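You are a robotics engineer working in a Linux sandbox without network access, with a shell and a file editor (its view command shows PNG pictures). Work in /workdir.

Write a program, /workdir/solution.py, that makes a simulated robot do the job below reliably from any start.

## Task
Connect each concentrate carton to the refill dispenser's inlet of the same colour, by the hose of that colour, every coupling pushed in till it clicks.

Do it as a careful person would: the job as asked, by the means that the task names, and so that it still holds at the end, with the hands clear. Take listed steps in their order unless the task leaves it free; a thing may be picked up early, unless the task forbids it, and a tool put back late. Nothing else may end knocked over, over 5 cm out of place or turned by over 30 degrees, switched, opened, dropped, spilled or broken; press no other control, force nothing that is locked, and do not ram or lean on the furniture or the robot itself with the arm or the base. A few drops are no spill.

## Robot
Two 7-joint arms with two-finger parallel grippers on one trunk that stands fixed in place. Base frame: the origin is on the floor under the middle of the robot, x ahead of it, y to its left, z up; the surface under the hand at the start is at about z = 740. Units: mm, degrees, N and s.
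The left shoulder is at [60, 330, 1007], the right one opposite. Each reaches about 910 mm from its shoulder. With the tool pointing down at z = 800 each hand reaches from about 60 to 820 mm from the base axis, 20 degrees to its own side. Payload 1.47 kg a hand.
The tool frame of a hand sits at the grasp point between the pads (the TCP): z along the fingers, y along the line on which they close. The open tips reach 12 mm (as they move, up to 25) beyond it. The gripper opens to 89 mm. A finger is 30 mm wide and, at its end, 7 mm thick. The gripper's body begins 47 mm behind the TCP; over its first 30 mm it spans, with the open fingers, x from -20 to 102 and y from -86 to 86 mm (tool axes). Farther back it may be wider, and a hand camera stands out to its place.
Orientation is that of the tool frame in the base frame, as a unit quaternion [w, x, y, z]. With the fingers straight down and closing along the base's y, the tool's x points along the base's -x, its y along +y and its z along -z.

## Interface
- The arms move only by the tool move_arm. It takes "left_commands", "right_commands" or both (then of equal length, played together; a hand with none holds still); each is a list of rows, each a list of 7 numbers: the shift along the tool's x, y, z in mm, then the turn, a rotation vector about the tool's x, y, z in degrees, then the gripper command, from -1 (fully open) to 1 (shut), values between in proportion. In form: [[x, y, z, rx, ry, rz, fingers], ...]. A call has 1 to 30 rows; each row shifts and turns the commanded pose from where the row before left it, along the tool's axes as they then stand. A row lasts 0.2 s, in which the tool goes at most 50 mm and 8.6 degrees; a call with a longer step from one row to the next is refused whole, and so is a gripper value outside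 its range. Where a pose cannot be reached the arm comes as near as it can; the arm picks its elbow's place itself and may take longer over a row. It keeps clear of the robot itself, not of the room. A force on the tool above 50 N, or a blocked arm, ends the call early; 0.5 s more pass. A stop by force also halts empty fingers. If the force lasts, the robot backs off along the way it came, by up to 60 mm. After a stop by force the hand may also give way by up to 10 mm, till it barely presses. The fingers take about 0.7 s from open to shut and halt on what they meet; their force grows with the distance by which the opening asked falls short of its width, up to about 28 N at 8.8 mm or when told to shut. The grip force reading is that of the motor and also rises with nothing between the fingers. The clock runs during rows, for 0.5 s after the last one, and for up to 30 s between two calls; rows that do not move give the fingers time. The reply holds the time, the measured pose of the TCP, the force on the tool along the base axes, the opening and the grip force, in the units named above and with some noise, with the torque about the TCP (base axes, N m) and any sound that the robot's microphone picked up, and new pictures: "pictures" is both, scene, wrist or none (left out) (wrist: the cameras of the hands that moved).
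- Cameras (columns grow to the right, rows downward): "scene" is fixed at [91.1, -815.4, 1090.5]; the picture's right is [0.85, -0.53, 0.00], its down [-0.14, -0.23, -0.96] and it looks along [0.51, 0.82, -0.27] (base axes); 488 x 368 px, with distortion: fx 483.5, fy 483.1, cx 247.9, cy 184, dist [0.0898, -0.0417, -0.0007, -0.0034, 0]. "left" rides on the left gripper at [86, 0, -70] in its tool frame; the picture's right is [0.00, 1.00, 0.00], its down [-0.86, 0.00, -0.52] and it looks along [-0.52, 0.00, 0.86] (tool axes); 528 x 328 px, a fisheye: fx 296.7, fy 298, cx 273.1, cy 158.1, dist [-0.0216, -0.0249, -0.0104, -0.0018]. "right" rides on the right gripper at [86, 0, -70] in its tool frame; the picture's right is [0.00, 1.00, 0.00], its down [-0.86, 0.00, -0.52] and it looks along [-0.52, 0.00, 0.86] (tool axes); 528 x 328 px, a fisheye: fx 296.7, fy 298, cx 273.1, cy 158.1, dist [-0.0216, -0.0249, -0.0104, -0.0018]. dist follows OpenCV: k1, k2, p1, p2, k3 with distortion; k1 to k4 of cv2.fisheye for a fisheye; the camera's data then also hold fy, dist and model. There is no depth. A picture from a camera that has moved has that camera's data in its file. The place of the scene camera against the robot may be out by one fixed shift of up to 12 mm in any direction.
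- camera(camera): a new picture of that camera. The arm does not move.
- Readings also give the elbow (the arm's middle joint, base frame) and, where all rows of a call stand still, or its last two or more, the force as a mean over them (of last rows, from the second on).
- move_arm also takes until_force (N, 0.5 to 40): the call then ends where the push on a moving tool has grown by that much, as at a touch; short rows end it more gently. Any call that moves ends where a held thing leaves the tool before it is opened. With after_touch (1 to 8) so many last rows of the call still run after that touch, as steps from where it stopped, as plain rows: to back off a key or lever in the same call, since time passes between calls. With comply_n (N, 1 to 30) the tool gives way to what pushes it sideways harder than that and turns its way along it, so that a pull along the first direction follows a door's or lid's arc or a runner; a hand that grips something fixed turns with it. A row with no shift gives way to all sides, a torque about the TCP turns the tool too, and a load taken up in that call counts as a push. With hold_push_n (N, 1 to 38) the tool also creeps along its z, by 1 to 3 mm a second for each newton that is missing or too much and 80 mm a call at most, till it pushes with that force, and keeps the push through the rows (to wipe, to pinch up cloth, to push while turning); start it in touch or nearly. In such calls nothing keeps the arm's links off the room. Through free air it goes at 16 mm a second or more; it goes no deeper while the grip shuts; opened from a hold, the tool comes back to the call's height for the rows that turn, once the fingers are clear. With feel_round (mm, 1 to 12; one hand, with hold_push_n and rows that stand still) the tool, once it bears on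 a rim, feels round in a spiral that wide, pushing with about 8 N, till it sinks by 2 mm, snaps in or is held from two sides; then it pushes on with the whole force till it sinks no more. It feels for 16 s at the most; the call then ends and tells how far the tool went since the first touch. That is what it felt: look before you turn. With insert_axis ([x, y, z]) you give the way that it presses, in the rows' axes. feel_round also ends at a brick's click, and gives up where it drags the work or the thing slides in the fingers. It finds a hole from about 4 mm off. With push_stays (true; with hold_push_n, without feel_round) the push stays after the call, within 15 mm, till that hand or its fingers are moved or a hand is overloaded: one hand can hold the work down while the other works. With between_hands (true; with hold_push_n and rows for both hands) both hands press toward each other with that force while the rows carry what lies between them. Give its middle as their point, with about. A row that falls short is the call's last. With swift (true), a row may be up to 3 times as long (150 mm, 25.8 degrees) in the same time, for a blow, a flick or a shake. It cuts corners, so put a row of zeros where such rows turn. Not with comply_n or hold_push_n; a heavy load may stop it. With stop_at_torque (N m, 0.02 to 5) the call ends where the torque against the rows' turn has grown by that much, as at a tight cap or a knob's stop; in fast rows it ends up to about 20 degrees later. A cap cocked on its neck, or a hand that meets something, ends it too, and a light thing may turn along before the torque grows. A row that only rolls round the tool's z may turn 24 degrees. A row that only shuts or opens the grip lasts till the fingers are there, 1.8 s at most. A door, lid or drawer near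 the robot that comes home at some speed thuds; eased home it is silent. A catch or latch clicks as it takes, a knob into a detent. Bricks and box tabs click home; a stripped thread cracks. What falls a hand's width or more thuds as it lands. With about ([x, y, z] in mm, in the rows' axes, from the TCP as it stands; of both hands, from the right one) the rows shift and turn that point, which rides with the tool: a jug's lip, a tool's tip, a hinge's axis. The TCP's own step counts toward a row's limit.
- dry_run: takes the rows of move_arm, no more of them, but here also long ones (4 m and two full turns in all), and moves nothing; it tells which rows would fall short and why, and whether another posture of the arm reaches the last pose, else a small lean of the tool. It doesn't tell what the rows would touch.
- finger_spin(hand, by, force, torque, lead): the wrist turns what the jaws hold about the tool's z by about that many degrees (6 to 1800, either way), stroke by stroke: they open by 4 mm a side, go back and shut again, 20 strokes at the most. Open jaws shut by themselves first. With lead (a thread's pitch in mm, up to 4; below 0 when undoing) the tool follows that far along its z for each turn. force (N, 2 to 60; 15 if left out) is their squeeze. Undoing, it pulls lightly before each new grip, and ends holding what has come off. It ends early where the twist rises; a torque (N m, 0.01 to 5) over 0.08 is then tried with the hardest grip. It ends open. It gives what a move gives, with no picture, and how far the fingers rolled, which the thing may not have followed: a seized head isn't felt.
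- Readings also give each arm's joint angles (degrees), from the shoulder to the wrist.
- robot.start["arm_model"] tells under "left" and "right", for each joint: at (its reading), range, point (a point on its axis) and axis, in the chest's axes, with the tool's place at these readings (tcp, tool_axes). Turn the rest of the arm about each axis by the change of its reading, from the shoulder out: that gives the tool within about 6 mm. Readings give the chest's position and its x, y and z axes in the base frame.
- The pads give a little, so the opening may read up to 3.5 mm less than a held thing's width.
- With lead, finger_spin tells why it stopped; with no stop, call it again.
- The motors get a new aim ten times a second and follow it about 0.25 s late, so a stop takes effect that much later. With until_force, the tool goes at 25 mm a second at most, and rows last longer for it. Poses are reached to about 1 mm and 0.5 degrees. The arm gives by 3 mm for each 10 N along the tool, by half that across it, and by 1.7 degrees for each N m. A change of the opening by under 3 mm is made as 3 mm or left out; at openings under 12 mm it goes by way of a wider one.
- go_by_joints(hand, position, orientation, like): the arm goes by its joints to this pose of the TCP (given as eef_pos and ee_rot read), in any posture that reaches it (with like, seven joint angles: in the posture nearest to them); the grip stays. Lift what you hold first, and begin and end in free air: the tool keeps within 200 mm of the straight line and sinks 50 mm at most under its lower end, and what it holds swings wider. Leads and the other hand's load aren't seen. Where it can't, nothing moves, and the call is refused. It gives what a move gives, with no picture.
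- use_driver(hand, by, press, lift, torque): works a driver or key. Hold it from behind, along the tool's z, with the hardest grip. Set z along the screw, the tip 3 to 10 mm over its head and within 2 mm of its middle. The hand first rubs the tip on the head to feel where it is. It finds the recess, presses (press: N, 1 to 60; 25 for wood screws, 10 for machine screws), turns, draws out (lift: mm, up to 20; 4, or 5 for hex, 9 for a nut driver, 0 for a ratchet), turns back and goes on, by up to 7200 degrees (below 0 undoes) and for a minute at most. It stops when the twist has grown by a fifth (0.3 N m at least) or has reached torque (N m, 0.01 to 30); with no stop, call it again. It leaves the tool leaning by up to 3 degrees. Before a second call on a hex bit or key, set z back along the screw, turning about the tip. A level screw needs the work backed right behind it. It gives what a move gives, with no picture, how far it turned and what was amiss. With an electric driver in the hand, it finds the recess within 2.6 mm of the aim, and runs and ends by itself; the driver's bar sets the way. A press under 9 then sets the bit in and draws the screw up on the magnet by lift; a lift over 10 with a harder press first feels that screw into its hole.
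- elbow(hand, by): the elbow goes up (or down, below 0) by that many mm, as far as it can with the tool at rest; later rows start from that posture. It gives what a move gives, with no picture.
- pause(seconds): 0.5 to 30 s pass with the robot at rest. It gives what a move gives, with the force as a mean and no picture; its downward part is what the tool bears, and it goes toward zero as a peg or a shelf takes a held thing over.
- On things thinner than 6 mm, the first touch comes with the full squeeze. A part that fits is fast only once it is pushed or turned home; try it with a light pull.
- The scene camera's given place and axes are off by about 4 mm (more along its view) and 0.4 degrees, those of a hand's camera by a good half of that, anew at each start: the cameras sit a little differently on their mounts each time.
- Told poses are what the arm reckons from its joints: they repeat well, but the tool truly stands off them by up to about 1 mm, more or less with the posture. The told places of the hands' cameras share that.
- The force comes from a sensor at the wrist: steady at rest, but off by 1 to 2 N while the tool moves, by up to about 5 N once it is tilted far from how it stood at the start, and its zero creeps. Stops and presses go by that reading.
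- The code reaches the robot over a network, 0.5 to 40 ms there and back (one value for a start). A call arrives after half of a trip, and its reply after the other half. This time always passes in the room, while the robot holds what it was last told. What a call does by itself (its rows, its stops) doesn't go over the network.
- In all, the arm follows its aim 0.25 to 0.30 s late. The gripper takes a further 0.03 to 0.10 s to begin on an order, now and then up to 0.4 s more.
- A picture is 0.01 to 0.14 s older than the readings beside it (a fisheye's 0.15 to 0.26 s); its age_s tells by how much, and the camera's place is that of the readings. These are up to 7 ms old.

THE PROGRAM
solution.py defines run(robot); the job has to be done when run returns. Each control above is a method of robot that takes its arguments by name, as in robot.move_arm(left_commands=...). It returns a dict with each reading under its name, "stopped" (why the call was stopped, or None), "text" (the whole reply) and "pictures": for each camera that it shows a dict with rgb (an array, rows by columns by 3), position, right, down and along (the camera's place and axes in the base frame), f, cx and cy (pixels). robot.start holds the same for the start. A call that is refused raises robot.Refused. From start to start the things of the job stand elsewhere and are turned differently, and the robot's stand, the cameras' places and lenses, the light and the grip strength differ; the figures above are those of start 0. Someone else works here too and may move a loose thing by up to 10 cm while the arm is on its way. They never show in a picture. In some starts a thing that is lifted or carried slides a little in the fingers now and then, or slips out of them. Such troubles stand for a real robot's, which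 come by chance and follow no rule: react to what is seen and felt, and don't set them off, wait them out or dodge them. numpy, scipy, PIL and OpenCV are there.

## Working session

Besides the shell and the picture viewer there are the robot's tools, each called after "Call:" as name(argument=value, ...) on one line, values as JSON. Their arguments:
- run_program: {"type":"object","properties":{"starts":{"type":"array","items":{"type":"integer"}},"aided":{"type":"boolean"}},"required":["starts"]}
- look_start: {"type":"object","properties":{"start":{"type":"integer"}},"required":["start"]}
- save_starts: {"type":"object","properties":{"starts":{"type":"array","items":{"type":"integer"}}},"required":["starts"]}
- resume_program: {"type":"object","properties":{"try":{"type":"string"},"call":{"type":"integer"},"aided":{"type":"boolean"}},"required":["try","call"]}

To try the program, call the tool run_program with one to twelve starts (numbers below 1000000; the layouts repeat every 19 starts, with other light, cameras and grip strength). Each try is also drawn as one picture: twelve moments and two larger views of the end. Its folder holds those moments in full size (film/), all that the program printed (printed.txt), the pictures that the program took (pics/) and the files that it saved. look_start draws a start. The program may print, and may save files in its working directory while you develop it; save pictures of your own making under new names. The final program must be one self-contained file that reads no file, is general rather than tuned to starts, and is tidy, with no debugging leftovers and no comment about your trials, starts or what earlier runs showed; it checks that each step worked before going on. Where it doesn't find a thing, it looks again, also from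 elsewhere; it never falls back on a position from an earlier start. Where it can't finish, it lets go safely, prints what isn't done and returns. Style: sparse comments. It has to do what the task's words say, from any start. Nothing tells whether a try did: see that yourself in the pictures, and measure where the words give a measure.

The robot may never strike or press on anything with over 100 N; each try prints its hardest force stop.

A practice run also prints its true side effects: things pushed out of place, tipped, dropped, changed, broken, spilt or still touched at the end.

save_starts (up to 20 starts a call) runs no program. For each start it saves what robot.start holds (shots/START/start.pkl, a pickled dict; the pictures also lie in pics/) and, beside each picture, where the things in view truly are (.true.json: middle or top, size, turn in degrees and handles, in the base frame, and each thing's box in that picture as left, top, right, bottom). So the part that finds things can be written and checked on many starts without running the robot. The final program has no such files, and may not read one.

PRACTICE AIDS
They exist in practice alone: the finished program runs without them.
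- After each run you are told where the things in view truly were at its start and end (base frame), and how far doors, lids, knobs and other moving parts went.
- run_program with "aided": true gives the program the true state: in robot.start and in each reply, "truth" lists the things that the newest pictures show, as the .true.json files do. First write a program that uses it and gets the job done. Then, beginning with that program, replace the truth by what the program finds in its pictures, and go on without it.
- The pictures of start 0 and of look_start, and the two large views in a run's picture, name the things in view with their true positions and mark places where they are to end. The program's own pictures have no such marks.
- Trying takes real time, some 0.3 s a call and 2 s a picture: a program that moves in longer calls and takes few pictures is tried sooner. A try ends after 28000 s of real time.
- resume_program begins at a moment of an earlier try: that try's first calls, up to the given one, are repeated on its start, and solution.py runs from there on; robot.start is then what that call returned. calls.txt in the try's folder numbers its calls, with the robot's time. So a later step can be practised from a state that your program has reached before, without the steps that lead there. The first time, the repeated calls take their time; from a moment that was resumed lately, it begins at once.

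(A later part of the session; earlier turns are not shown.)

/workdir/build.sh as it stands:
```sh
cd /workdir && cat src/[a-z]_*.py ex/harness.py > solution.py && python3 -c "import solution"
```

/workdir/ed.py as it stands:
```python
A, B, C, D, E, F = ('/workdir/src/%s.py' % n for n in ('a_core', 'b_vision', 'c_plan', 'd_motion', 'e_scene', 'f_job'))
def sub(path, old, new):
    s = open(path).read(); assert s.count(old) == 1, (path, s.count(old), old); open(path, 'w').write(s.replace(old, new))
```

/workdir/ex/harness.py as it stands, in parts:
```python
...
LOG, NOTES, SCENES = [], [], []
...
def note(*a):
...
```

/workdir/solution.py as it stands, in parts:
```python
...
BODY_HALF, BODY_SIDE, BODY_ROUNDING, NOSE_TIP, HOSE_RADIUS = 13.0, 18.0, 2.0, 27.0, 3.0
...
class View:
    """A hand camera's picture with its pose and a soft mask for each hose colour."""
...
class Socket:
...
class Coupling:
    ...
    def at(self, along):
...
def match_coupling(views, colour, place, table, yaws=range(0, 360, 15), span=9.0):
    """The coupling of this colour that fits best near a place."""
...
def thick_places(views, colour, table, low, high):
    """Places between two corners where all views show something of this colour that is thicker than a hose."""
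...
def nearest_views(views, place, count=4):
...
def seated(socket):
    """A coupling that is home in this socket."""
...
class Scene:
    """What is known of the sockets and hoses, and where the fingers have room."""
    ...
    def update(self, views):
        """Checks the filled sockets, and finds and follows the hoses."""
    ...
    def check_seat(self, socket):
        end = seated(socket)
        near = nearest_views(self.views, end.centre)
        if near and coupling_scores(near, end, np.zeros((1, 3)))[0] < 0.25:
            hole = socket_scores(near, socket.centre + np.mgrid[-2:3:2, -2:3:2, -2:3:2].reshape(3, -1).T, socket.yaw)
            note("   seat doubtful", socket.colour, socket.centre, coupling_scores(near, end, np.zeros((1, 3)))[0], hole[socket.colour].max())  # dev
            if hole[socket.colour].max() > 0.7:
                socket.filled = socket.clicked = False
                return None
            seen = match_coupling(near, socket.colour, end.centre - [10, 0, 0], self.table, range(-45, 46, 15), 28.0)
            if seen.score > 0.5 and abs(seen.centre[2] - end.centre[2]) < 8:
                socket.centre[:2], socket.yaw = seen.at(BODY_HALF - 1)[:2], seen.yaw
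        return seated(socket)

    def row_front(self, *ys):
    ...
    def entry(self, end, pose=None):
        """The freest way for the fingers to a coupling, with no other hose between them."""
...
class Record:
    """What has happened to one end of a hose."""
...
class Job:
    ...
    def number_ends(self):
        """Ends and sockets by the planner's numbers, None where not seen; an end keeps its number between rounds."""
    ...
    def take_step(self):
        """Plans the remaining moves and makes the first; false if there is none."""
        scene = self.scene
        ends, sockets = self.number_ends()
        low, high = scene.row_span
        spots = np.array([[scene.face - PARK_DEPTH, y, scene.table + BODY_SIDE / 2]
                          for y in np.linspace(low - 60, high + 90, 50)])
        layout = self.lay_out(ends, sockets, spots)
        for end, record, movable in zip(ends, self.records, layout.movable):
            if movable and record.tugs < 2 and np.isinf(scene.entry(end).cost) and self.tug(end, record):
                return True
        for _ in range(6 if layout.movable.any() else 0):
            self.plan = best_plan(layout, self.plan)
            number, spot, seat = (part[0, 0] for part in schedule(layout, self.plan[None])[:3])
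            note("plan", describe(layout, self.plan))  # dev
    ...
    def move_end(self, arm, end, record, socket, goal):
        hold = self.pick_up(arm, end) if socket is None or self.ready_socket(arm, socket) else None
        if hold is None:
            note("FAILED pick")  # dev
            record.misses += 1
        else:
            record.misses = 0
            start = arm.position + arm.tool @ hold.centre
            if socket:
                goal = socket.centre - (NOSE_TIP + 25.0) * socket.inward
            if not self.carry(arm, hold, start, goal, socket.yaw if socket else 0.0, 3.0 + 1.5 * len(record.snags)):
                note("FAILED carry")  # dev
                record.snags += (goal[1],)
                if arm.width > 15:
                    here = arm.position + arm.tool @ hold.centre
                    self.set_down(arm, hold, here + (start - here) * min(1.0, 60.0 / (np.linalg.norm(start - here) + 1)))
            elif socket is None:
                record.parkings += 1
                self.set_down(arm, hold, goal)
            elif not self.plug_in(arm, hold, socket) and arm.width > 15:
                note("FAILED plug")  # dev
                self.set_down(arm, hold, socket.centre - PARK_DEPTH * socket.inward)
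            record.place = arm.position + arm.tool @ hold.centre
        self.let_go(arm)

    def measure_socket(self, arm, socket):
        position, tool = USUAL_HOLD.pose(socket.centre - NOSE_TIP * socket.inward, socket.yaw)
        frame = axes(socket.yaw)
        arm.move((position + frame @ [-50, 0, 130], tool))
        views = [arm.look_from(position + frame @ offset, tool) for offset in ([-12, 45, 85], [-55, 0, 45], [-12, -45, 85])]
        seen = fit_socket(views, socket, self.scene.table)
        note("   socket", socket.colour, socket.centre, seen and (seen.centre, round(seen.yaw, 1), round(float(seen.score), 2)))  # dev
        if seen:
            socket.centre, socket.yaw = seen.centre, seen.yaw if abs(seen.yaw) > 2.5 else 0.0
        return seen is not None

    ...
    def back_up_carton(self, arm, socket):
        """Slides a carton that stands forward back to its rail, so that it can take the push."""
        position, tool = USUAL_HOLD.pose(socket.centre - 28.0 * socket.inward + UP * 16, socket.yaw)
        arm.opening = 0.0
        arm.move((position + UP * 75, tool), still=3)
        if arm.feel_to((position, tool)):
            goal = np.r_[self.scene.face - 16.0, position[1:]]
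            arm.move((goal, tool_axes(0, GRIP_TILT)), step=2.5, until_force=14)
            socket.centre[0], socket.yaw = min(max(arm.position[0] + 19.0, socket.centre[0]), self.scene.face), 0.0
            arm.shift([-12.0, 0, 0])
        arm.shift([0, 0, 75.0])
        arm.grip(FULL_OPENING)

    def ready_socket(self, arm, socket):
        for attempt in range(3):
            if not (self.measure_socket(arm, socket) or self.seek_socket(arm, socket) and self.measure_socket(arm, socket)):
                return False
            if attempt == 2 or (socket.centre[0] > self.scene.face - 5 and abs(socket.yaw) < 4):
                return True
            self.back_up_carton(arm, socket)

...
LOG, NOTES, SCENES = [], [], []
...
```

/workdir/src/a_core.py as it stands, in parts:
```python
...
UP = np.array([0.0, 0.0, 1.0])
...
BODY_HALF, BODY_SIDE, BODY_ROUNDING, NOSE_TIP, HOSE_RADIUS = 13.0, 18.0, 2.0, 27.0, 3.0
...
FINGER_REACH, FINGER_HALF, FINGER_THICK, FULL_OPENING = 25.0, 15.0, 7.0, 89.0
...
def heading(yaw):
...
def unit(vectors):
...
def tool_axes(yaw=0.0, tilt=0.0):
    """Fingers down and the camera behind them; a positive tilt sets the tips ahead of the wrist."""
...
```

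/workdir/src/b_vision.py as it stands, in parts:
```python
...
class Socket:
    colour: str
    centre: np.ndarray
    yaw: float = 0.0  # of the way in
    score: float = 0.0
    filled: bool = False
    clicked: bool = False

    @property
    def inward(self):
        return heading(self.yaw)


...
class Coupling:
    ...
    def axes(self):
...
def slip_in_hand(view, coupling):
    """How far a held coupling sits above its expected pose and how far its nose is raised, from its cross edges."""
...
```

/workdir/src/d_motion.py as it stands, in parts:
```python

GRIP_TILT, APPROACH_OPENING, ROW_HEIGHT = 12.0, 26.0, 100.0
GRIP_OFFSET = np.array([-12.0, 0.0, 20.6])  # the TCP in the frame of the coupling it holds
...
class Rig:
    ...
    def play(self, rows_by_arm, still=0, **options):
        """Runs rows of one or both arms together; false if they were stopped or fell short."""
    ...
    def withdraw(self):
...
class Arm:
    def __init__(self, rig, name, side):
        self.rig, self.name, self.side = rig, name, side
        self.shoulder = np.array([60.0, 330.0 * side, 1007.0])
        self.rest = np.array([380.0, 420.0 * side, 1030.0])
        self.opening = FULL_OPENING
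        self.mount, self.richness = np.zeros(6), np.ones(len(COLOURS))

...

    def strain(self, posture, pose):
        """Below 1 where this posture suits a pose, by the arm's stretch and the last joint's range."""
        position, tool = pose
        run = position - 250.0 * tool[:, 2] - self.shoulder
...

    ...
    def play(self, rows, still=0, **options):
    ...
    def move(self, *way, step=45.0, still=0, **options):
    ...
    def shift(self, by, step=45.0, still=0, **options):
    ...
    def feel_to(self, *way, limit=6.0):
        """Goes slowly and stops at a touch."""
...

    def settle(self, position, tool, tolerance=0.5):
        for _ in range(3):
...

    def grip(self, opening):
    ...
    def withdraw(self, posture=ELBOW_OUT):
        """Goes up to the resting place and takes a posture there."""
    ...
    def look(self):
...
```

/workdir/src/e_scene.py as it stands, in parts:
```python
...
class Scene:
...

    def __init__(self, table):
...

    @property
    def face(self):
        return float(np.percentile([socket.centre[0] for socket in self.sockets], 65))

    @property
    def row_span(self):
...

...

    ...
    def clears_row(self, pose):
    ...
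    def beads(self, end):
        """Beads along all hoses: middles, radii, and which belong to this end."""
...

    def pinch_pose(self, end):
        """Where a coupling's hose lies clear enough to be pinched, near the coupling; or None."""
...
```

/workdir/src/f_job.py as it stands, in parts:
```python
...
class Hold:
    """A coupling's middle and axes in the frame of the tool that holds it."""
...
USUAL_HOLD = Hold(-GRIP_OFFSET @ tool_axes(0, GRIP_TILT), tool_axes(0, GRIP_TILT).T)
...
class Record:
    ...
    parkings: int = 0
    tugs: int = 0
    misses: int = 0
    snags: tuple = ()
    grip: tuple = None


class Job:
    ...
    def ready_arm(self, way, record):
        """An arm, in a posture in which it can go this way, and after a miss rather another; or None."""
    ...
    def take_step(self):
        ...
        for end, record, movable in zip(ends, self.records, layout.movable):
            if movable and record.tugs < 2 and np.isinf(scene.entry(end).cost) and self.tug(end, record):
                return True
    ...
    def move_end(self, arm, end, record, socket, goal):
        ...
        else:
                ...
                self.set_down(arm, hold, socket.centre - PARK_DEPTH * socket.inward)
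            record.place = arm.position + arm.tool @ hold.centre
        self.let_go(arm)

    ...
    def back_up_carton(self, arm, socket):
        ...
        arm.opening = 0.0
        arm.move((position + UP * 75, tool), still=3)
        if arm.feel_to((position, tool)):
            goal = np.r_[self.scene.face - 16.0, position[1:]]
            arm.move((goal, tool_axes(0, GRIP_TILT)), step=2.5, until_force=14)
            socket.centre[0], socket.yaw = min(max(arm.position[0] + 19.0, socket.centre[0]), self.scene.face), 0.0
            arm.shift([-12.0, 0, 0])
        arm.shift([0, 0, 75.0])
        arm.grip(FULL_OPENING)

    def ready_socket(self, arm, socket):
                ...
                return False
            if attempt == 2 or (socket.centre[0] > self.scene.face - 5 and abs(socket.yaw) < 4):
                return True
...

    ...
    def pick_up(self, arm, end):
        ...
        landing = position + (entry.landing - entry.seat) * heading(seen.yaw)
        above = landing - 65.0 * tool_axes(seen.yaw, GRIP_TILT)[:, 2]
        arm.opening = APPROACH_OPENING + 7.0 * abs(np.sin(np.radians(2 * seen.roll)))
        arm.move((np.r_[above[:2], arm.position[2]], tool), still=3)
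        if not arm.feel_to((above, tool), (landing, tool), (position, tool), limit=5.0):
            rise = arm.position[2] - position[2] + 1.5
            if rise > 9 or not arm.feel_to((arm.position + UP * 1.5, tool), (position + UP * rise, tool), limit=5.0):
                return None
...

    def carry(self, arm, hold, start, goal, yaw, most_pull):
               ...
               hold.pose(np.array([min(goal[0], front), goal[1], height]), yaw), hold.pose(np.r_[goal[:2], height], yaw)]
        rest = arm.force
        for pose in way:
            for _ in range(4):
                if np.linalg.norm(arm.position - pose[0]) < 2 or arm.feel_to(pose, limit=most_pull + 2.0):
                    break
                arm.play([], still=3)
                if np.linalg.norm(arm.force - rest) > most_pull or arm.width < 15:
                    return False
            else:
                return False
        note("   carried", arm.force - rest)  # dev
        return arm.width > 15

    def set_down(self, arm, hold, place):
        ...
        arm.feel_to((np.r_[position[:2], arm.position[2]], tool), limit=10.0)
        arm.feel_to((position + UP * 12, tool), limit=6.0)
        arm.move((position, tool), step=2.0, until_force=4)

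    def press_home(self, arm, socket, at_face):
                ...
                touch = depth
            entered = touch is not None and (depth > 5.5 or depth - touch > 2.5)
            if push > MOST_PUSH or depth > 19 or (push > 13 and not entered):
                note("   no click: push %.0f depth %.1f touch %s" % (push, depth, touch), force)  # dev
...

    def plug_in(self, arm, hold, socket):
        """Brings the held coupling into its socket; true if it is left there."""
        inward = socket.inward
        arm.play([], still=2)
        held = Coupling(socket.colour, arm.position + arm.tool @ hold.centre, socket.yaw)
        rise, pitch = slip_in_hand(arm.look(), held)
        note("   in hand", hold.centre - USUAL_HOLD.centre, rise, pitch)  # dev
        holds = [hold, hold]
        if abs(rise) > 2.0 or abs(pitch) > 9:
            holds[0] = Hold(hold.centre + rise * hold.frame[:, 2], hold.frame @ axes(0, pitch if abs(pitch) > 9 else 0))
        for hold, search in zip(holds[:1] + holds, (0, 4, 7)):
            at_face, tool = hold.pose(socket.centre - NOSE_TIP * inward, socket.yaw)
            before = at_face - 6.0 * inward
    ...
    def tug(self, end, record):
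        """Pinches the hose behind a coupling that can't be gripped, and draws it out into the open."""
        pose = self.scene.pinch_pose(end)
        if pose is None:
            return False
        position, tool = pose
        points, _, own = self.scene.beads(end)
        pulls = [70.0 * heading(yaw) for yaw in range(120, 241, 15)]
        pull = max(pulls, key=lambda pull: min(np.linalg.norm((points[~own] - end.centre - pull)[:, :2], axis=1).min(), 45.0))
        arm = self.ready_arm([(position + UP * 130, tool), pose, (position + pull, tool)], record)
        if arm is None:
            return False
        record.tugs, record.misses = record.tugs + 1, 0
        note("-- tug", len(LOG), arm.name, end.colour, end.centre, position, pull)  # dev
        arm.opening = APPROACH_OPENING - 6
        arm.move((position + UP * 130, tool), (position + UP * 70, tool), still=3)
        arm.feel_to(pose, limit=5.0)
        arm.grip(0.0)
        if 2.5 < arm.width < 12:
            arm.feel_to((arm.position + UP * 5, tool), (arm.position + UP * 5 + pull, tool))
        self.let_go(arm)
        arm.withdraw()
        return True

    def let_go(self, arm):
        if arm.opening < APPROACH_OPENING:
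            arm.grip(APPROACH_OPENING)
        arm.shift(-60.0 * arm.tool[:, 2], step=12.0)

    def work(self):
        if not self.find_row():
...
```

View /workdir/v/s.png

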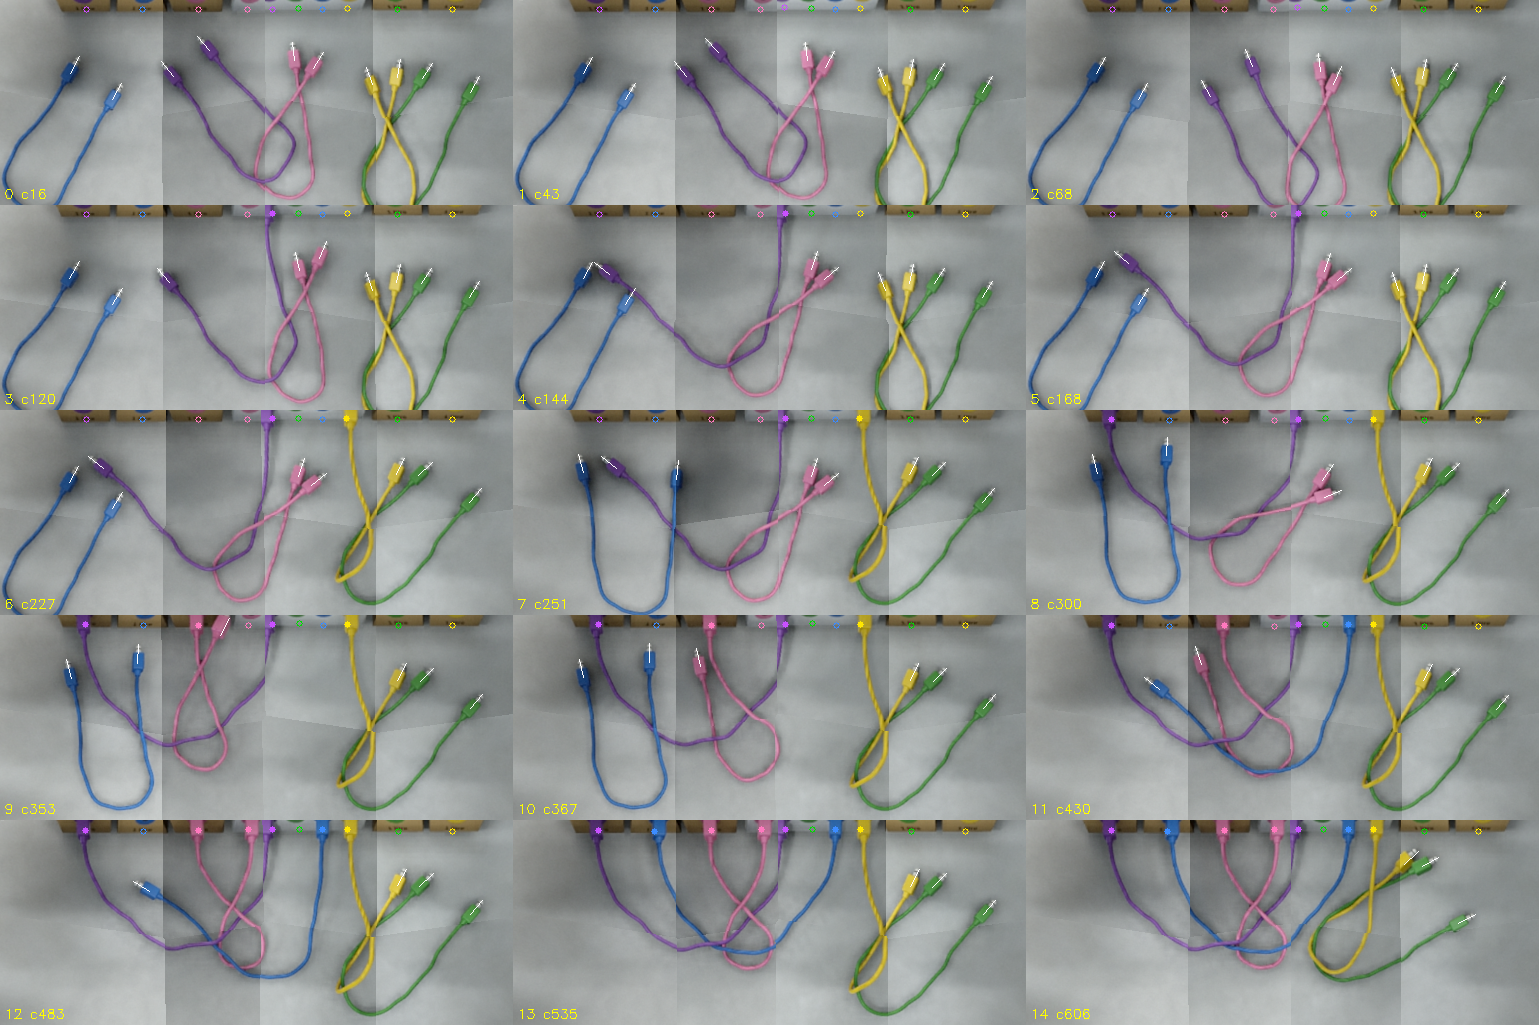

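```bash
cd /workdir; python3 lg.py 015_start4 700 712 right | cut -c1-200; python3 lg.py 015_start1 617 626 right | cut -c1-200; python3 sv.py 015_start4 15,16,17,18
```

```text
700 dry_run every row is in reach
701 move 15 t1401 [515.2 -48.7 841.7] F [-1.  -0.9 -0.4] w19.6 [ 160.  -37. -120.  109.  -39.   57.  -92.]  
702 move 14 t1404 [514.8 -50.8 772.5] F [ 0.  -1.7  0.9] w19.6 [ 164.  -44. -127.  111.  -46.   50.  -88.]  
703 move 3 t1406 [514.5 -50.5 772.3] F [-0.9 -0.7 -0.2] w5.2 [ 164.  -44. -127.  111.  -46.   50.  -88.]  
704 move 15 t1409 [463.1 -20.4 777.5] F [ 1.9 -0.9 -0.8] w5.2 [ 163.  -42. -122.  117.  -48.   50.  -80.] stopped in row 15 (right hand): the force on the t 
705 move 3 t1411 [463.1 -20.1 777.5] F [ 2.3 -0.3  0. ] w25.6 [ 163.  -42. -122.  117.  -49.   50.  -79.]  
706 move 6 t1412 [464.7 -22.  835.7] F [ 6.1 -1.1 -3.2] w26.0 [ 158.  -36. -114.  116.  -42.   55.  -84.]  
707 move 3 t1414 [447.8 -26.8 943.9] F [ 12.3  -5.4 -15. ] w25.6 [144. -26. -97. 114. -30.  66. -89.]  
708 move 10 t1417 [ 376.  -413.3 1036.8] F [-1.1 -1.2 -0.2] w88.3 [  68.  -65.  -49.  129.  -44.  101. -118.]  
709 go_b  t1419 [ 379.9 -420.  1030.3] F [-1.1 -0.9 -0.1] w88.3 [  49.  -48.  -46.  131.  -32.   87. -163.]  
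710 move 15 t1423 [ 439.2 -329.1  989.7] F [-0.9 -1.  -0.5] w88.3 [  73.  -18.  -66.  118.  -13.   84. -167.]  
711 move 8 t1425 [ 549.8 -314.4  990.9] F [-1.2 -1.5 -0.3] w88.3 [ 120.  -25. -106.   99.  -22.   82. -161.]  
712 move 9 t1428 [ 549.4 -144.1  989.5] F [-0.7 -1.  -0.5] w88.3 [ 147.  -31. -112.   91.  -24.   84. -142.]  
617 move 12 t1215 [ 469.9 -163.   837.2] F [ 0.4  1.2 -0.2] w20.5 [  70.   10.  -48.  133.   10.   41. -148.]  
618 move 15 t1219 [ 470.5 -163.   766.8] F [0.7 0.5 0.1] w20.5 [  64.   22.  -40.  134.   26.   32. -159.]  
619 move 3 t1220 [ 470.6 -162.6  766.7] F [1.4 2.4 0. ] w5.1 [  64.   22.  -40.  134.   26.   32. -159.]  
620 move 15 t1224 [ 409.6 -197.2  771.5] F [ 3.4  2.6 -0.7] w5.1 [  72.    9.  -49.  148.   16.   27. -153.]  
621 move 3 t1225 [ 408.8 -197.6  771. ] F [ 0.4  1.2 -0.2] w25.9 [  72.    9.  -49.  149.   15.   26. -153.]  
622 move 6 t1227 [ 409.1 -197.5  831.5] F [-0.1  1.2 -0.1] w26.2 [  76.   -8.  -56.  147.  -11.   38. -134.]  
623 move 3 t1228 [ 388.9 -197.7  950.3] F [0.  0.8 0.2] w25.9 [  67.  -29.  -41.  140.  -20.   64. -123.]  
624 move 6 t1231 [ 380.9 -419.4 1029.6] F [0.  0.9 0.3] w89.0 [  50.  -48.  -46.  131.  -32.   87. -145.]  
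625 move 12 t1234 [ 339.1 -230.5  990.4] F [0.1 1.  0. ] w89.0 [  69.  -34.  -43.  134.  -15.   85. -143.]  
626 move 8 t1237 [ 449.1 -214.9  990. ] F [0.3 1.1 0.5] w89.0 [  79.  -14.  -59.  119.   -9.   76. -155.]  
40 (615, 1539, 3)
```

View /workdir/v/s.png

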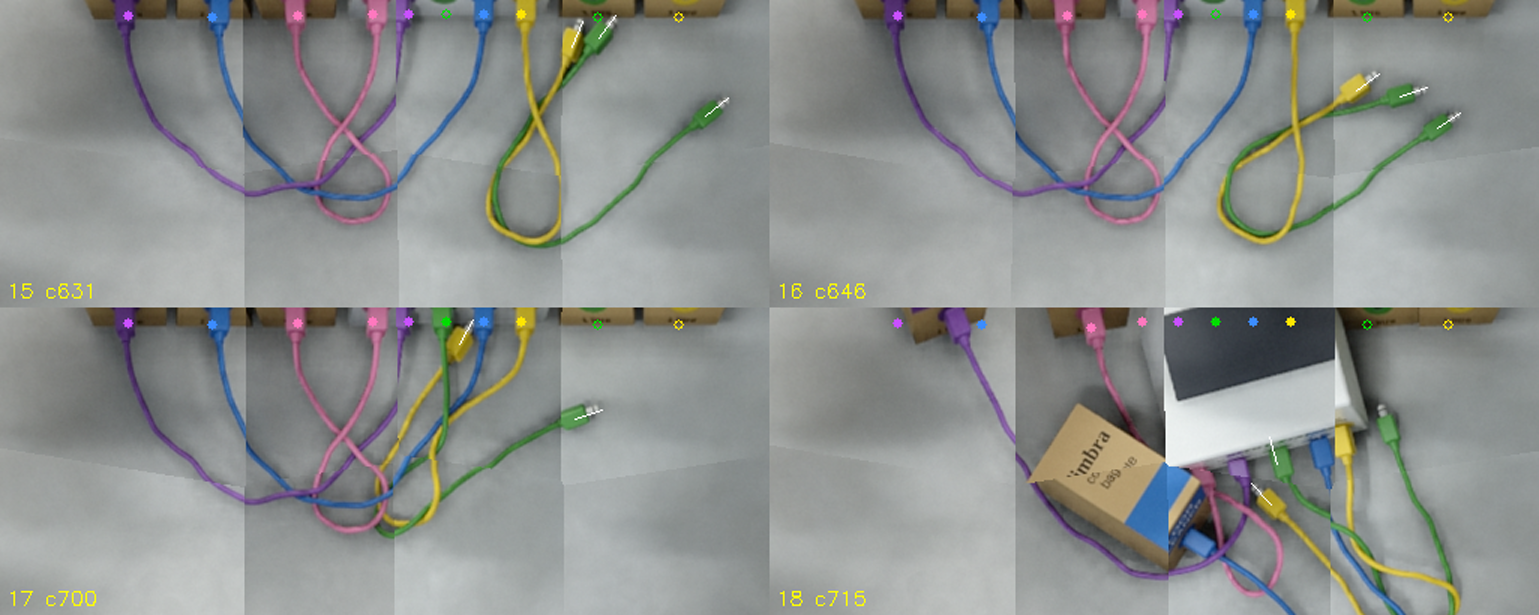

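```bash
cd /workdir; cp -r src ex/src_015; cat > /tmp/e1.py <<'EOF'
from ed import *
# --- arm: bare force, gentle landing, guarded drawing
sub(D, '''        self.opening = FULL_OPENING
        self.mount,''', '''        self.opening, self.bare_force = FULL_OPENING, np.zeros(3)
        self.mount,''')
sub(D, '''    def strain(self, posture, pose):''', '''    @property
    def load(self):
        return self.force - self.bare_force

    def strain(self, posture, pose):''')
sub(D, '''    def settle(self, position, tool, tolerance=0.5):''', '''    def hover(self, *way):
        """Goes through free air, and takes the force at the end as that of the bare hand."""
        self.move(*way, still=3)
        self.bare_force = self.force

    def land(self, *way, limit=5.0):
        """Comes down along the tool to the first pose and goes on through the others, very slowly at the last."""
        position, tool = way[0]
        if (position - self.position) @ tool[:, 2] > 30 and not self.feel_to((position - 26.0 * tool[:, 2], tool), limit=limit):
            return False
        return self.move(*way, step=2.5, until_force=limit)

    def draw(self, way, most_pull):
        """Goes slowly with something in tow; false once that pulls back."""
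        for pose in way:
            for _ in range(4):
                if np.linalg.norm(self.position - pose[0]) < 2 or self.feel_to(pose, limit=most_pull + 0.5):
                    break
                self.play([], still=3)
                if np.linalg.norm(self.load) > most_pull or self.width < 2.5:
                    return False
            else:
                return False
        return True

    def let_go(self):
        """Opens and rises clear, giving way to any hose that hangs on a finger."""
        if self.opening < APPROACH_OPENING:
            self.grip(APPROACH_OPENING)
        clear = self.position - np.clip(self.rest[2] - 150.0 - self.position[2], 30.0, 110.0) * self.tool[:, 2]
        for attempt in range(7):
            if self.feel_to((clear, None), limit=2.5 + 0.3 * attempt):
                break
            self.play([], still=3)
            give = unit(self.load * [1, 1, 0]) * min(6.0 * np.linalg.norm(self.load), 20.0)
            note("   hooked", self.load)  # dev
            self.opening = min(self.opening + 4.0 * attempt, FULL_OPENING)
            self.feel_to((self.position + give, None))
            clear = clear + give
        self.grip(FULL_OPENING)

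    def settle(self, position, tool, tolerance=0.5):''')
sub(F, '''    def let_go(self, arm):
        if arm.opening < APPROACH_OPENING:
            arm.grip(APPROACH_OPENING)
        arm.shift(-60.0 * arm.tool[:, 2], step=12.0)

''', '')
sub(F, '''            record.place = arm.position + arm.tool @ hold.centre
        self.let_go(arm)''', '''            record.place = arm.position + arm.tool @ hold.centre
        arm.let_go()''')
# --- pick up
sub(F, '''        arm.move((np.r_[above[:2], arm.position[2]], tool), still=3)
        if not arm.feel_to((above, tool), (landing, tool), (position, tool), limit=5.0):
            rise = arm.position[2] - position[2] + 1.5
            if rise > 9 or not arm.feel_to((arm.position + UP * 1.5, tool), (position + UP * rise, tool), limit=5.0):''',
'''        arm.hover((np.r_[above[:2], arm.position[2]], tool))
        if not arm.land((landing, tool), (position, tool)):
            rise = arm.position[2] - position[2] + 1.5
            if rise > 9 or not arm.land((arm.position + UP * 1.5, tool), (position + UP * rise, tool)):''')
sub(F, '''        above = landing - 65.0 * tool_axes(seen.yaw, GRIP_TILT)[:, 2]
''', '''        above = landing - 75.0 * tool_axes(seen.yaw, GRIP_TILT)[:, 2]
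''')
# --- carry
sub(F, '''        rest = arm.force
        for pose in way:
            for _ in range(4):
                if np.linalg.norm(arm.position - pose[0]) < 2 or arm.feel_to(pose, limit=most_pull + 2.0):
                    break
                arm.play([], still=3)
                if np.linalg.norm(arm.force - rest) > most_pull or arm.width < 15:
                    return False
            else:
                return False
        note("   carried", arm.force - rest)  # dev
        return arm.width > 15
''', '''        carried = arm.draw(way, most_pull)
        note("   carried", arm.load)  # dev
        return carried and arm.width > 15
''')
sub(F, '''        arm.feel_to((position + UP * 12, tool), limit=6.0)
        arm.move((position, tool), step=2.0, until_force=4)
''', '''        arm.land((position, tool), limit=4.0)
''')
# --- carton
sub(B, '''    filled: bool = False
''', '''    backed: bool = False
    filled: bool = False
''')
sub(F, '''        arm.move((position + UP * 75, tool), still=3)
        if arm.feel_to((position, tool)):
            goal = np.r_[self.scene.face - 16.0, position[1:]]
            arm.move((goal, tool_axes(0, GRIP_TILT)), step=2.5, until_force=14)
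            socket.centre[0], socket.yaw = min(max(arm.position[0] + 19.0, socket.centre[0]), self.scene.face), 0.0
            arm.shift([-12.0, 0, 0])
        arm.shift([0, 0, 75.0])
        arm.grip(FULL_OPENING)
''', '''        arm.hover((position + UP * 75, tool))
        if arm.feel_to((position, tool)):
            goal = np.r_[self.scene.face - 14.0, position[1:]]
            socket.backed = not arm.move((goal, tool_axes(socket.yaw / 2, GRIP_TILT)), step=2.5, until_force=14)
            socket.centre[0] = min(max(arm.position[0] + 19.0, socket.centre[0]), self.scene.face)
            arm.shift([-12.0, 0, 0])
        arm.let_go()
''')
sub(F, '''            if attempt == 2 or (socket.centre[0] > self.scene.face - 5 and abs(socket.yaw) < 4):''',
'''            if attempt == 2 or socket.centre[0] > self.scene.face - (14.0 if socket.backed else 5.0):''')
# --- hold
sub(F, '''    def plug_in(self, arm, hold, socket):
        """Brings the held coupling into its socket; true if it is left there."""
        inward = socket.inward
        arm.play([], still=2)
        held = Coupling(socket.colour, arm.position + arm.tool @ hold.centre, socket.yaw)
        rise, pitch = slip_in_hand(arm.look(), held)
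        note("   in hand", hold.centre - USUAL_HOLD.centre, rise, pitch)  # dev
        holds = [hold, hold]
        if abs(rise) > 2.0 or abs(pitch) > 9:
            holds[0] = Hold(hold.centre + rise * hold.frame[:, 2], hold.frame @ axes(0, pitch if abs(pitch) > 9 else 0))
        for hold, search in zip(holds[:1] + holds, (0, 4, 7)):
            at_face''', '''    def check_hold(self, arm, hold, socket):
        """The hold as the camera sees it; as that can't tell back from down, a slipped nose is also touched on the disc."""
        arm.play([], still=2)
        held = Coupling(socket.colour, arm.position + arm.tool @ hold.centre, socket.yaw)
        rise, pitch = slip_in_hand(arm.look(), held)
        note("   in hand", hold.centre - USUAL_HOLD.centre, rise, pitch)  # dev
        if abs(rise) < 2.0 and abs(pitch) < 10:
            return hold
        slipped = Hold(hold.centre + rise * hold.frame[:, 2], hold.frame @ axes(0, pitch - 2.5 if abs(pitch) >= 10 else 0))
        at_disc, tool = slipped.pose(socket.centre + axes(socket.yaw) @ [-NOSE_TIP, 9.5, 0.0], socket.yaw)
        before = at_disc - 14.0 * socket.inward
        if arm.feel_to((np.r_[before[:2], arm.position[2]], tool), (before, tool), limit=8.0):
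            if not arm.move((at_disc + 18.0 * socket.inward, tool), step=1.2, until_force=3.0):
                back = (arm.position - at_disc) @ socket.inward
                note("   probe back %.1f" % back, arm.load)  # dev
                slipped.centre += hold.frame @ [-back, 0.0, 0.55 * back] * (abs(back) > 1.5)
            arm.shift(-10.0 * socket.inward, step=10.0)
        return slipped

    def plug_in(self, arm, hold, socket):
        """Brings the held coupling into its socket; true if it is left there."""
        inward, checked = socket.inward, self.check_hold(arm, hold, socket)
        for hold, search in ((checked, 0), (checked, 4), (hold, 7)):
            at_face''')
sub(F, '''            entered = touch is not None and (depth > 5.5 or depth - touch > 2.5)
''', '''            entered = touch is not None and (depth > 5.5 or depth - touch > 2.5)
''')
# --- tug
sub(F, '''        pose = self.scene.pinch_pose(end)
        if pose is None:
            return False
        position, tool = pose
        points, _, own = self.scene.beads(end)
        pulls = [70.0 * heading(yaw) for yaw in range(120, 241, 15)]
        pull = max(pulls, key=lambda pull: min(np.linalg.norm((points[~own] - end.centre - pull)[:, :2], axis=1).min(), 45.0))
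        arm = self.ready_arm([(position + UP * 130, tool), pose, (position + pull, tool)], record)
        if arm is None:
            return False
        record.tugs, record.misses = record.tugs + 1, 0
        note("-- tug", len(LOG), arm.name, end.colour, end.centre, position, pull)  # dev
        arm.opening = APPROACH_OPENING - 6
        arm.move((position + UP * 130, tool), (position + UP * 70, tool), still=3)
        arm.feel_to(pose, limit=5.0)
        arm.grip(0.0)
        if 2.5 < arm.width < 12:
            arm.feel_to((arm.position + UP * 5, tool), (arm.position + UP * 5 + pull, tool))
        self.let_go(arm)
        arm.withdraw()
        return True
''', '''        pinch = self.scene.pinch(end, record.pinches)
        if pinch is None:
            return False
        position, tool, pull = pinch
        arm = self.ready_arm([(position + UP * 130, tool), (position, tool), (position + pull, tool)], record)
        record.pinches, record.misses = record.pinches + (position,), 0
        if arm is None:
            return False
        note("-- tug", len(LOG), arm.name, end.colour, end.centre, position, pull)  # dev
        arm.opening = PINCH_OPENING
        arm.hover((position + UP * 130, tool), (position + UP * 70, tool))
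        arm.land((position, tool))
        arm.grip(0.0)
        note("   pinch", arm.width)  # dev
        if 2.5 < arm.width < 8.5:
            start = arm.position + UP * 2.0
            if arm.draw([(start + 0.25 * pull + UP * 12, tool), (start + pull + UP * 12, tool)], 2.0):
                arm.land((start + pull + UP * 4, tool), limit=3.0)
            else:
                note("   tug held", arm.load)  # dev
                arm.feel_to((arm.position + 0.4 * (start - arm.position), tool))
        arm.let_go()
        arm.withdraw()
        return True
''')
sub(F, '''    tugs: int = 0
''', '')
sub(F, '''    snags: tuple = ()
''', '''    snags: tuple = ()
    pinches: tuple = ()
''')
sub(F, 'record.tugs < 2 and', 'len(record.pinches) < 2 and')
sub(D, 'GRIP_TILT, APPROACH_OPENING, ROW_HEIGHT = 12.0, 26.0, 100.0', 'GRIP_TILT, APPROACH_OPENING, PINCH_OPENING, ROW_HEIGHT = 12.0, 26.0, 18.0, 100.0')
s = open(E).read(); i = s.index('    def pinch_pose(self, end):')
open(E, 'w').write(s[:i] + '''    def pinch(self, end, tried):
        """Where to pinch a coupling's hose clear of all others, and how to pull it from there; or None."""
        points, radii, own = self.beads(end)
        points, radii = points[~own], radii[~own]
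        raised = points[:, 2] + radii > self.table + 13.0
        options = []
        for k in range(6, len(end.leg) - 1):
            run, place = end.leg[k - 1] - end.leg[k + 1], end.leg[k]
            yaw = (np.degrees(np.arctan2(run[1], run[0])) + 90.0) % 180.0 - 90.0
            pose = np.r_[place[:2], max(place[2] - 5.0, self.table + 1.0) + FINGER_REACH + 0.5], tool_axes(yaw)
            if not self.clears_row(pose):
                continue
            local = np.abs((points - place) @ axes(yaw))[:, :2] - radii[:, None]
            cost = 0.2 * (local < [18, 19]).all(axis=1).sum() + 0.8 * (local < [17, 9]).all(axis=1).sum()
            cost += 0.12 * k + abs(yaw) / 90 + sum(2.0 * (np.linalg.norm(pose[0] - old) < 15) for old in tried)
            away = unit((place - end.centre) * [1, 1, 0])
            for turn in range(-45, 46, 15):
                pull = 65.0 * axes(turn) @ away
                if pull[0] < -25 and place[0] + pull[0] > self.face - 300:
                    path = place[:2] + np.outer([0.4, 0.7, 1.0], pull[:2])
                    brushed = (np.linalg.norm(points[raised, None, :2] - path, axis=2).min(axis=1) < 22).sum()
                    room = np.linalg.norm((points - end.centre - pull)[:, :2], axis=1).min()
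                    options.append((cost + 0.1 * brushed + max(45.0 - room, 0.0) / 15.0 + abs(turn) / 90, *pose, pull))
        note("   pinch cost %.1f" % min([o[0] for o in options] + [99]))  # dev
        return min(options, key=lambda option: option[0])[1:] if options else None
''')
EOF
python3 /tmp/e1.py 2>&1 | tail -3 || true; PYTHONPATH=/workdir python3 /tmp/e1.py; sh build.sh; python3 -c "import solution"; sed -n 1,60p t19.py
```

```text
import solution as S,pickle,sys,time,numpy as np
REL=dict(yellow=(-80,-250),green=(0,-160),blue=(250,-40),purple=(340,40),pink=(160,80))
class R:
    start={};Refused=Exception
for name in sys.argv[1:]:
    M,g=pickle.load(open(f'cache/{name}.pkl','rb'));V=[S.View(*a,*M[h]) for h,a,t,i in g]
    face=max(v.tcp[0] for v in V)+100;c=np.mean([v.tcp[1] for v in V])-45
    J=S.Job(R);sc=J.scene;sc.sockets=[S.Socket(col,np.array([face,c+y,780.])) for col in REL for y in REL[col]]
    for s in sc.sockets:
        s.filled=any(t['name']==s.colour+' hose coupling' and np.linalg.norm(t['centre']-s.centre)<25 for _,_,T,_ in g for t in T)
    t=time.time();sc.update(V);t1=time.time()
    J.ready_arm=lambda way:None
    S.NOTES.clear();ends,sockets=J.number_ends();low,high=sc.row_span
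    spots=np.array([[face-95,y,749] for y in np.linspace(low-60,high+90,50)]);Y=J.lay_out(ends,sockets,spots);t2=time.time()
    p=S.best_plan(Y)
    print(name,'%.0f %.0f %.0f'%(t1-t,t2-t1,time.time()-t2),' '.join("%s(%d,%d)%d/%.1f/%d g%x"%(e.colour[:2],face-e.centre[0],e.centre[1],e.yaw,e.score,len(e.leg),k) for e,k in zip(ends,Y.grips) if e and not e.socket),Y.socket_grips)
    print('   ',S.describe(Y,p),[(e.colour[:2],round(n.cost,1),n.landing,n.seat,n.lift,sc.pinch_pose(e) is not None) for e in ends if e and not e.socket for n in [sc.entry(e)] if n.cost>.3])Traceback (most recent call last):
  File "/tmp/e1.py", line 3, in <module>
    sub(D, '''        self.opening = FULL_OPENING
    ~~~^^^^^^^^^^^^^^^^^^^^^^^^^^^^^^^^^^^^^^^^^^
            self.mount,''', '''        self.opening, self.bare_force = FULL_OPENING, np.zeros(3)
            ^^^^^^^^^^^^^^^^^^^^^^^^^^^^^^^^^^^^^^^^^^^^^^^^^^^^^^^^^^^^^^^^^^^^^^^^^^^^^^^^^^^^
            self.mount,''')
            ^^^^^^^^^^^^^^^
  File "/workdir/ed.py", line 3, in sub
    s = open(path).read(); assert s.count(old) == 1, (path, s.count(old), old); open(path, 'w').write(s.replace(old, new))
                                  ^^^^^^^^^^^^^^^^^
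AssertionError: ('/workdir/src/d_motion.py', 0, '        self.opening = FULL_OPENING\n        self.mount,')
```

```bash
cd /workdir; grep -c "def land\|def draw\|def hover" solution.py; cat > t23.py <<'EOF'
import solution as S,pickle,sys,numpy as np,cv2
def load(run,i):
    s=pickle.load(open(f'runs/{run}/scenes.pkl','rb'))[i]
    sc=S.Scene(740.);sc.sockets=[S.Socket(**k) for k in s['sockets']]
    sc.ends=[S.Coupling(**dict(e,socket=sc.sockets[e['socket']] if e['socket'] is not None else None)) for e in s['ends']]
    return s,sc
if __name__=='__main__':
  tiles=[]
  for run,i,col in (('015_start4',17,'yellow'),('015_start4',15,'green'),('015_start4',9,'pink'),('015_start1',7,'yellow'),('015_start1',8,'yellow'),('015_start1',14,'yellow')):
    s,sc=load(run,i);im=cv2.resize(s['im'][:205],None,fx=1.5,fy=1.5,interpolation=cv2.INTER_CUBIC);x0,y0=s['corner']
    px=lambda p:(int(round((y0-p[1])/1.6*1.5)),int(round((x0-p[0])/1.6*1.5)))
    e=max((e for e in sc.ends if e.colour==col and not e.socket),key=lambda e:e.centre[0])
    for o in sc.ends:
        for p in o.leg: cv2.circle(im,px(p),1,(255,255,255) if o is e else (0,0,0),-1)
    p,t,pull=sc.pinch(e,());print(run,i,S.NOTES[-1],sc.entry(e))
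    cv2.line(im,px(p-9*t[:,1]),px(p+9*t[:,1]),(255,0,0),2);cv2.arrowedLine(im,px(p),px(p+pull),(255,0,0),1)
    tiles.append(im)
  cv2.imwrite('v/s.png',np.vstack([np.hstack(tiles[k:k+2]) for k in (0,2,4)])[...,::-1])
EOF
python3 t23.py
```

```text
3
015_start4 17    pinch cost 3.8 Entry(cost=inf, landing=0.0, seat=0.0, lift=0.0)
015_start4 15    pinch cost 19.1 Entry(cost=inf, landing=0.0, seat=0.0, lift=0.0)
015_start4 9    pinch cost 14.4 Entry(cost=inf, landing=0.0, seat=0.0, lift=0.0)
015_start1 7    pinch cost 4.6 Entry(cost=inf, landing=0.0, seat=0.0, lift=0.0)
015_start1 8    pinch cost 6.6 Entry(cost=inf, landing=0.0, seat=0.0, lift=0.0)
015_start1 14    pinch cost 6.1 Entry(cost=inf, landing=0.0, seat=0.0, lift=0.0)
```

View /workdir/v/s.png

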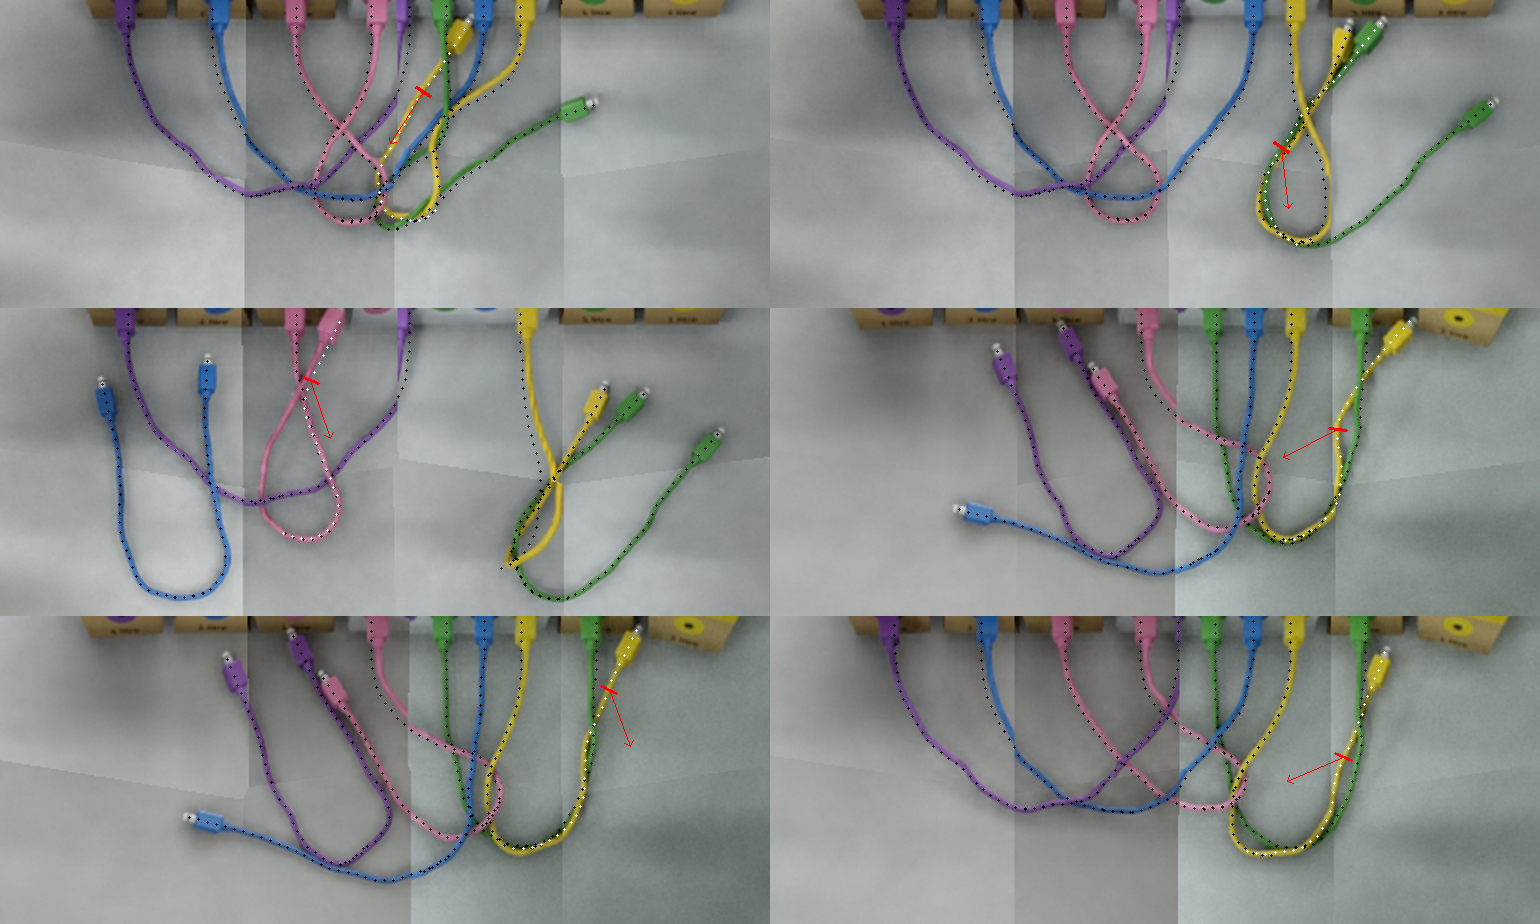

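```bash
cd /workdir; cat > e2.py <<'EOF'
from ed import *
sub(D, '''        for pose in way:
            for _ in range(4):
                if np.linalg.norm(self.position - pose[0]) < 2''', '''        width = self.width
        for pose in way:
            for _ in range(4):
                if np.linalg.norm(self.position - pose[0]) < 2''')
sub(D, 'or self.width < 2.5:', 'or self.width < width - 3:')
sub(E, '''            seen = match_coupling(near, socket.colour, end.centre - [10, 0, 0], self.table, range(-45, 46, 15), 28.0)
            if seen.score > 0.5 and abs(seen.centre[2] - end.centre[2]) < 8:
                socket.centre[:2], socket.yaw = seen.at(BODY_HALF - 1)[:2], seen.yaw
        return seated(socket)
''', '''            self.follow_seat(socket)
        return seated(socket)

    def follow_seat(self, socket):
        """Finds a filled socket again that has been moved, by the coupling that stands out of it."""
        centre, found = seated(socket).centre, []
        for place in thick_places(self.views, socket.colour, self.table, centre[:2] - 120, centre[:2] + [30, 120])[:4]:
            near = nearest_views(self.views, place)
            if near and place[2] > self.table + 20:
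                found.append(match_coupling(near, socket.colour, np.r_[place[:2], centre[2]], self.table, range(-60, 61, 15)))
        for seen in sorted(found, key=lambda seen: np.linalg.norm(seen.centre - centre)):
            own = all(np.linalg.norm(seen.centre - seated(other).centre) > 22 for other in self.sockets if other is not socket)
            if own and seen.score > 0.5 and abs(seen.centre[2] - centre[2]) < 7 and abs(seen.pitch) < 12:
                note("   seat moved", socket.colour, socket.centre, seen.centre, seen.yaw)  # dev
                socket.centre[:2], socket.yaw, socket.backed = seen.at(BODY_HALF - 1)[:2], seen.yaw, False
                return
''')
sub(F, '[-55, 0, 45], [-12, -45, 85]', '[-60, 0, 56], [-12, -45, 85]')
sub(F, 'socket.centre - 28.0 * socket.inward + UP * 16', 'socket.centre - 28.0 * socket.inward + UP * 19')
sub(F, '''        scene = self.scene
        ends, sockets = self.number_ends()
''', '''        scene = self.scene
        if self.straighten_row():
            return True
        ends, sockets = self.number_ends()
''')
sub(F, '''    def ready_socket(self, arm, socket):''', '''    def straighten_row(self):
        """Slides back a carton that stands in the hand's way to its neighbours; false if there is none."""
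        for socket in self.scene.sockets:
            if socket.centre[0] < self.scene.face - 20 and socket.shoves < 3:
                socket.shoves += 1
                pose = USUAL_HOLD.pose(socket.centre, socket.yaw)
                arm = self.ready_arm([(pose[0] + [-50, 0, 130], pose[1]), pose], Record())
                if arm:
                    note("-- shove", len(LOG), socket.colour, socket.centre)  # dev
                    if socket.filled:
                        self.back_up_carton(arm, socket)
                    else:
                        self.ready_socket(arm, socket)
                    arm.withdraw()
                    return True
        return False

    def ready_socket(self, arm, socket):''')
sub(F, '''        arm.opening = 0.0
        arm.hover((position + UP * 75, tool))''', '''        arm.opening = 0.0
        arm.hover((np.r_[position[:2], max(arm.position[2], position[2] + 75)], tool), (position + UP * 75, tool))''')
sub(B, '''    backed: bool = False
''', '''    backed: bool = False
    shoves: int = 0
''')
sub(E, "socket.centre[:2], socket.yaw, socket.backed = seen.at(BODY_HALF - 1)[:2], seen.yaw, False", "socket.centre[:2], socket.yaw = seen.at(BODY_HALF - 1)[:2], seen.yaw")
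sub(F, '''                note("FAILED plug")  # dev
''', '''                note("FAILED plug")  # dev
                record.snags += (socket.centre[1],)
''')
sub(F, "3.0 + 1.5 * len(record.snags)", "min(3.0 + 1.0 * len(record.snags), 7.0)")
EOF
python3 e2.py; sh build.sh; python3 - <<'EOF'
import solution as S,pickle,numpy as np,cv2,time
# offline: does follow_seat find the dragged green carton of run 015 start 1?
L=pickle.load(open('runs/015_start1/log.pkl','rb'))
import t23
def views(L,call):
    V=[]
    for n,kw,r in L[call-6:call]:
        for h,p in (r.get('pictures') or {}).items():
            if h in('left','right') and len(r['pictures'])==2:
                from scipy.spatial.transform import Rotation as R
                V.append(S.View(dict(p,rgb=cv2.imdecode(p['rgb'],1)),np.array(r[h+'_eef_pos']),R.from_quat(np.roll(r[h+'_ee_rot'],-1)).as_matrix(),r[h+'_width'],np.zeros(6),np.ones(5)))
    return V
s,sc=t23.load('015_start1',15);V=views(L,s['call']);print(len(V));t=time.time();sc.update(V);print(S.NOTES,time.time()-t)
EOF
```

```text
8
['   seat doubtful green [ 548.3 -164.3  779.7] 0.003517750636092387 0.051065434', '   seat moved green [ 548.3 -164.3  779.7] [ 477.7 -193.9  778.4] 9.963653015871898'] 2.3555870056152344
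```

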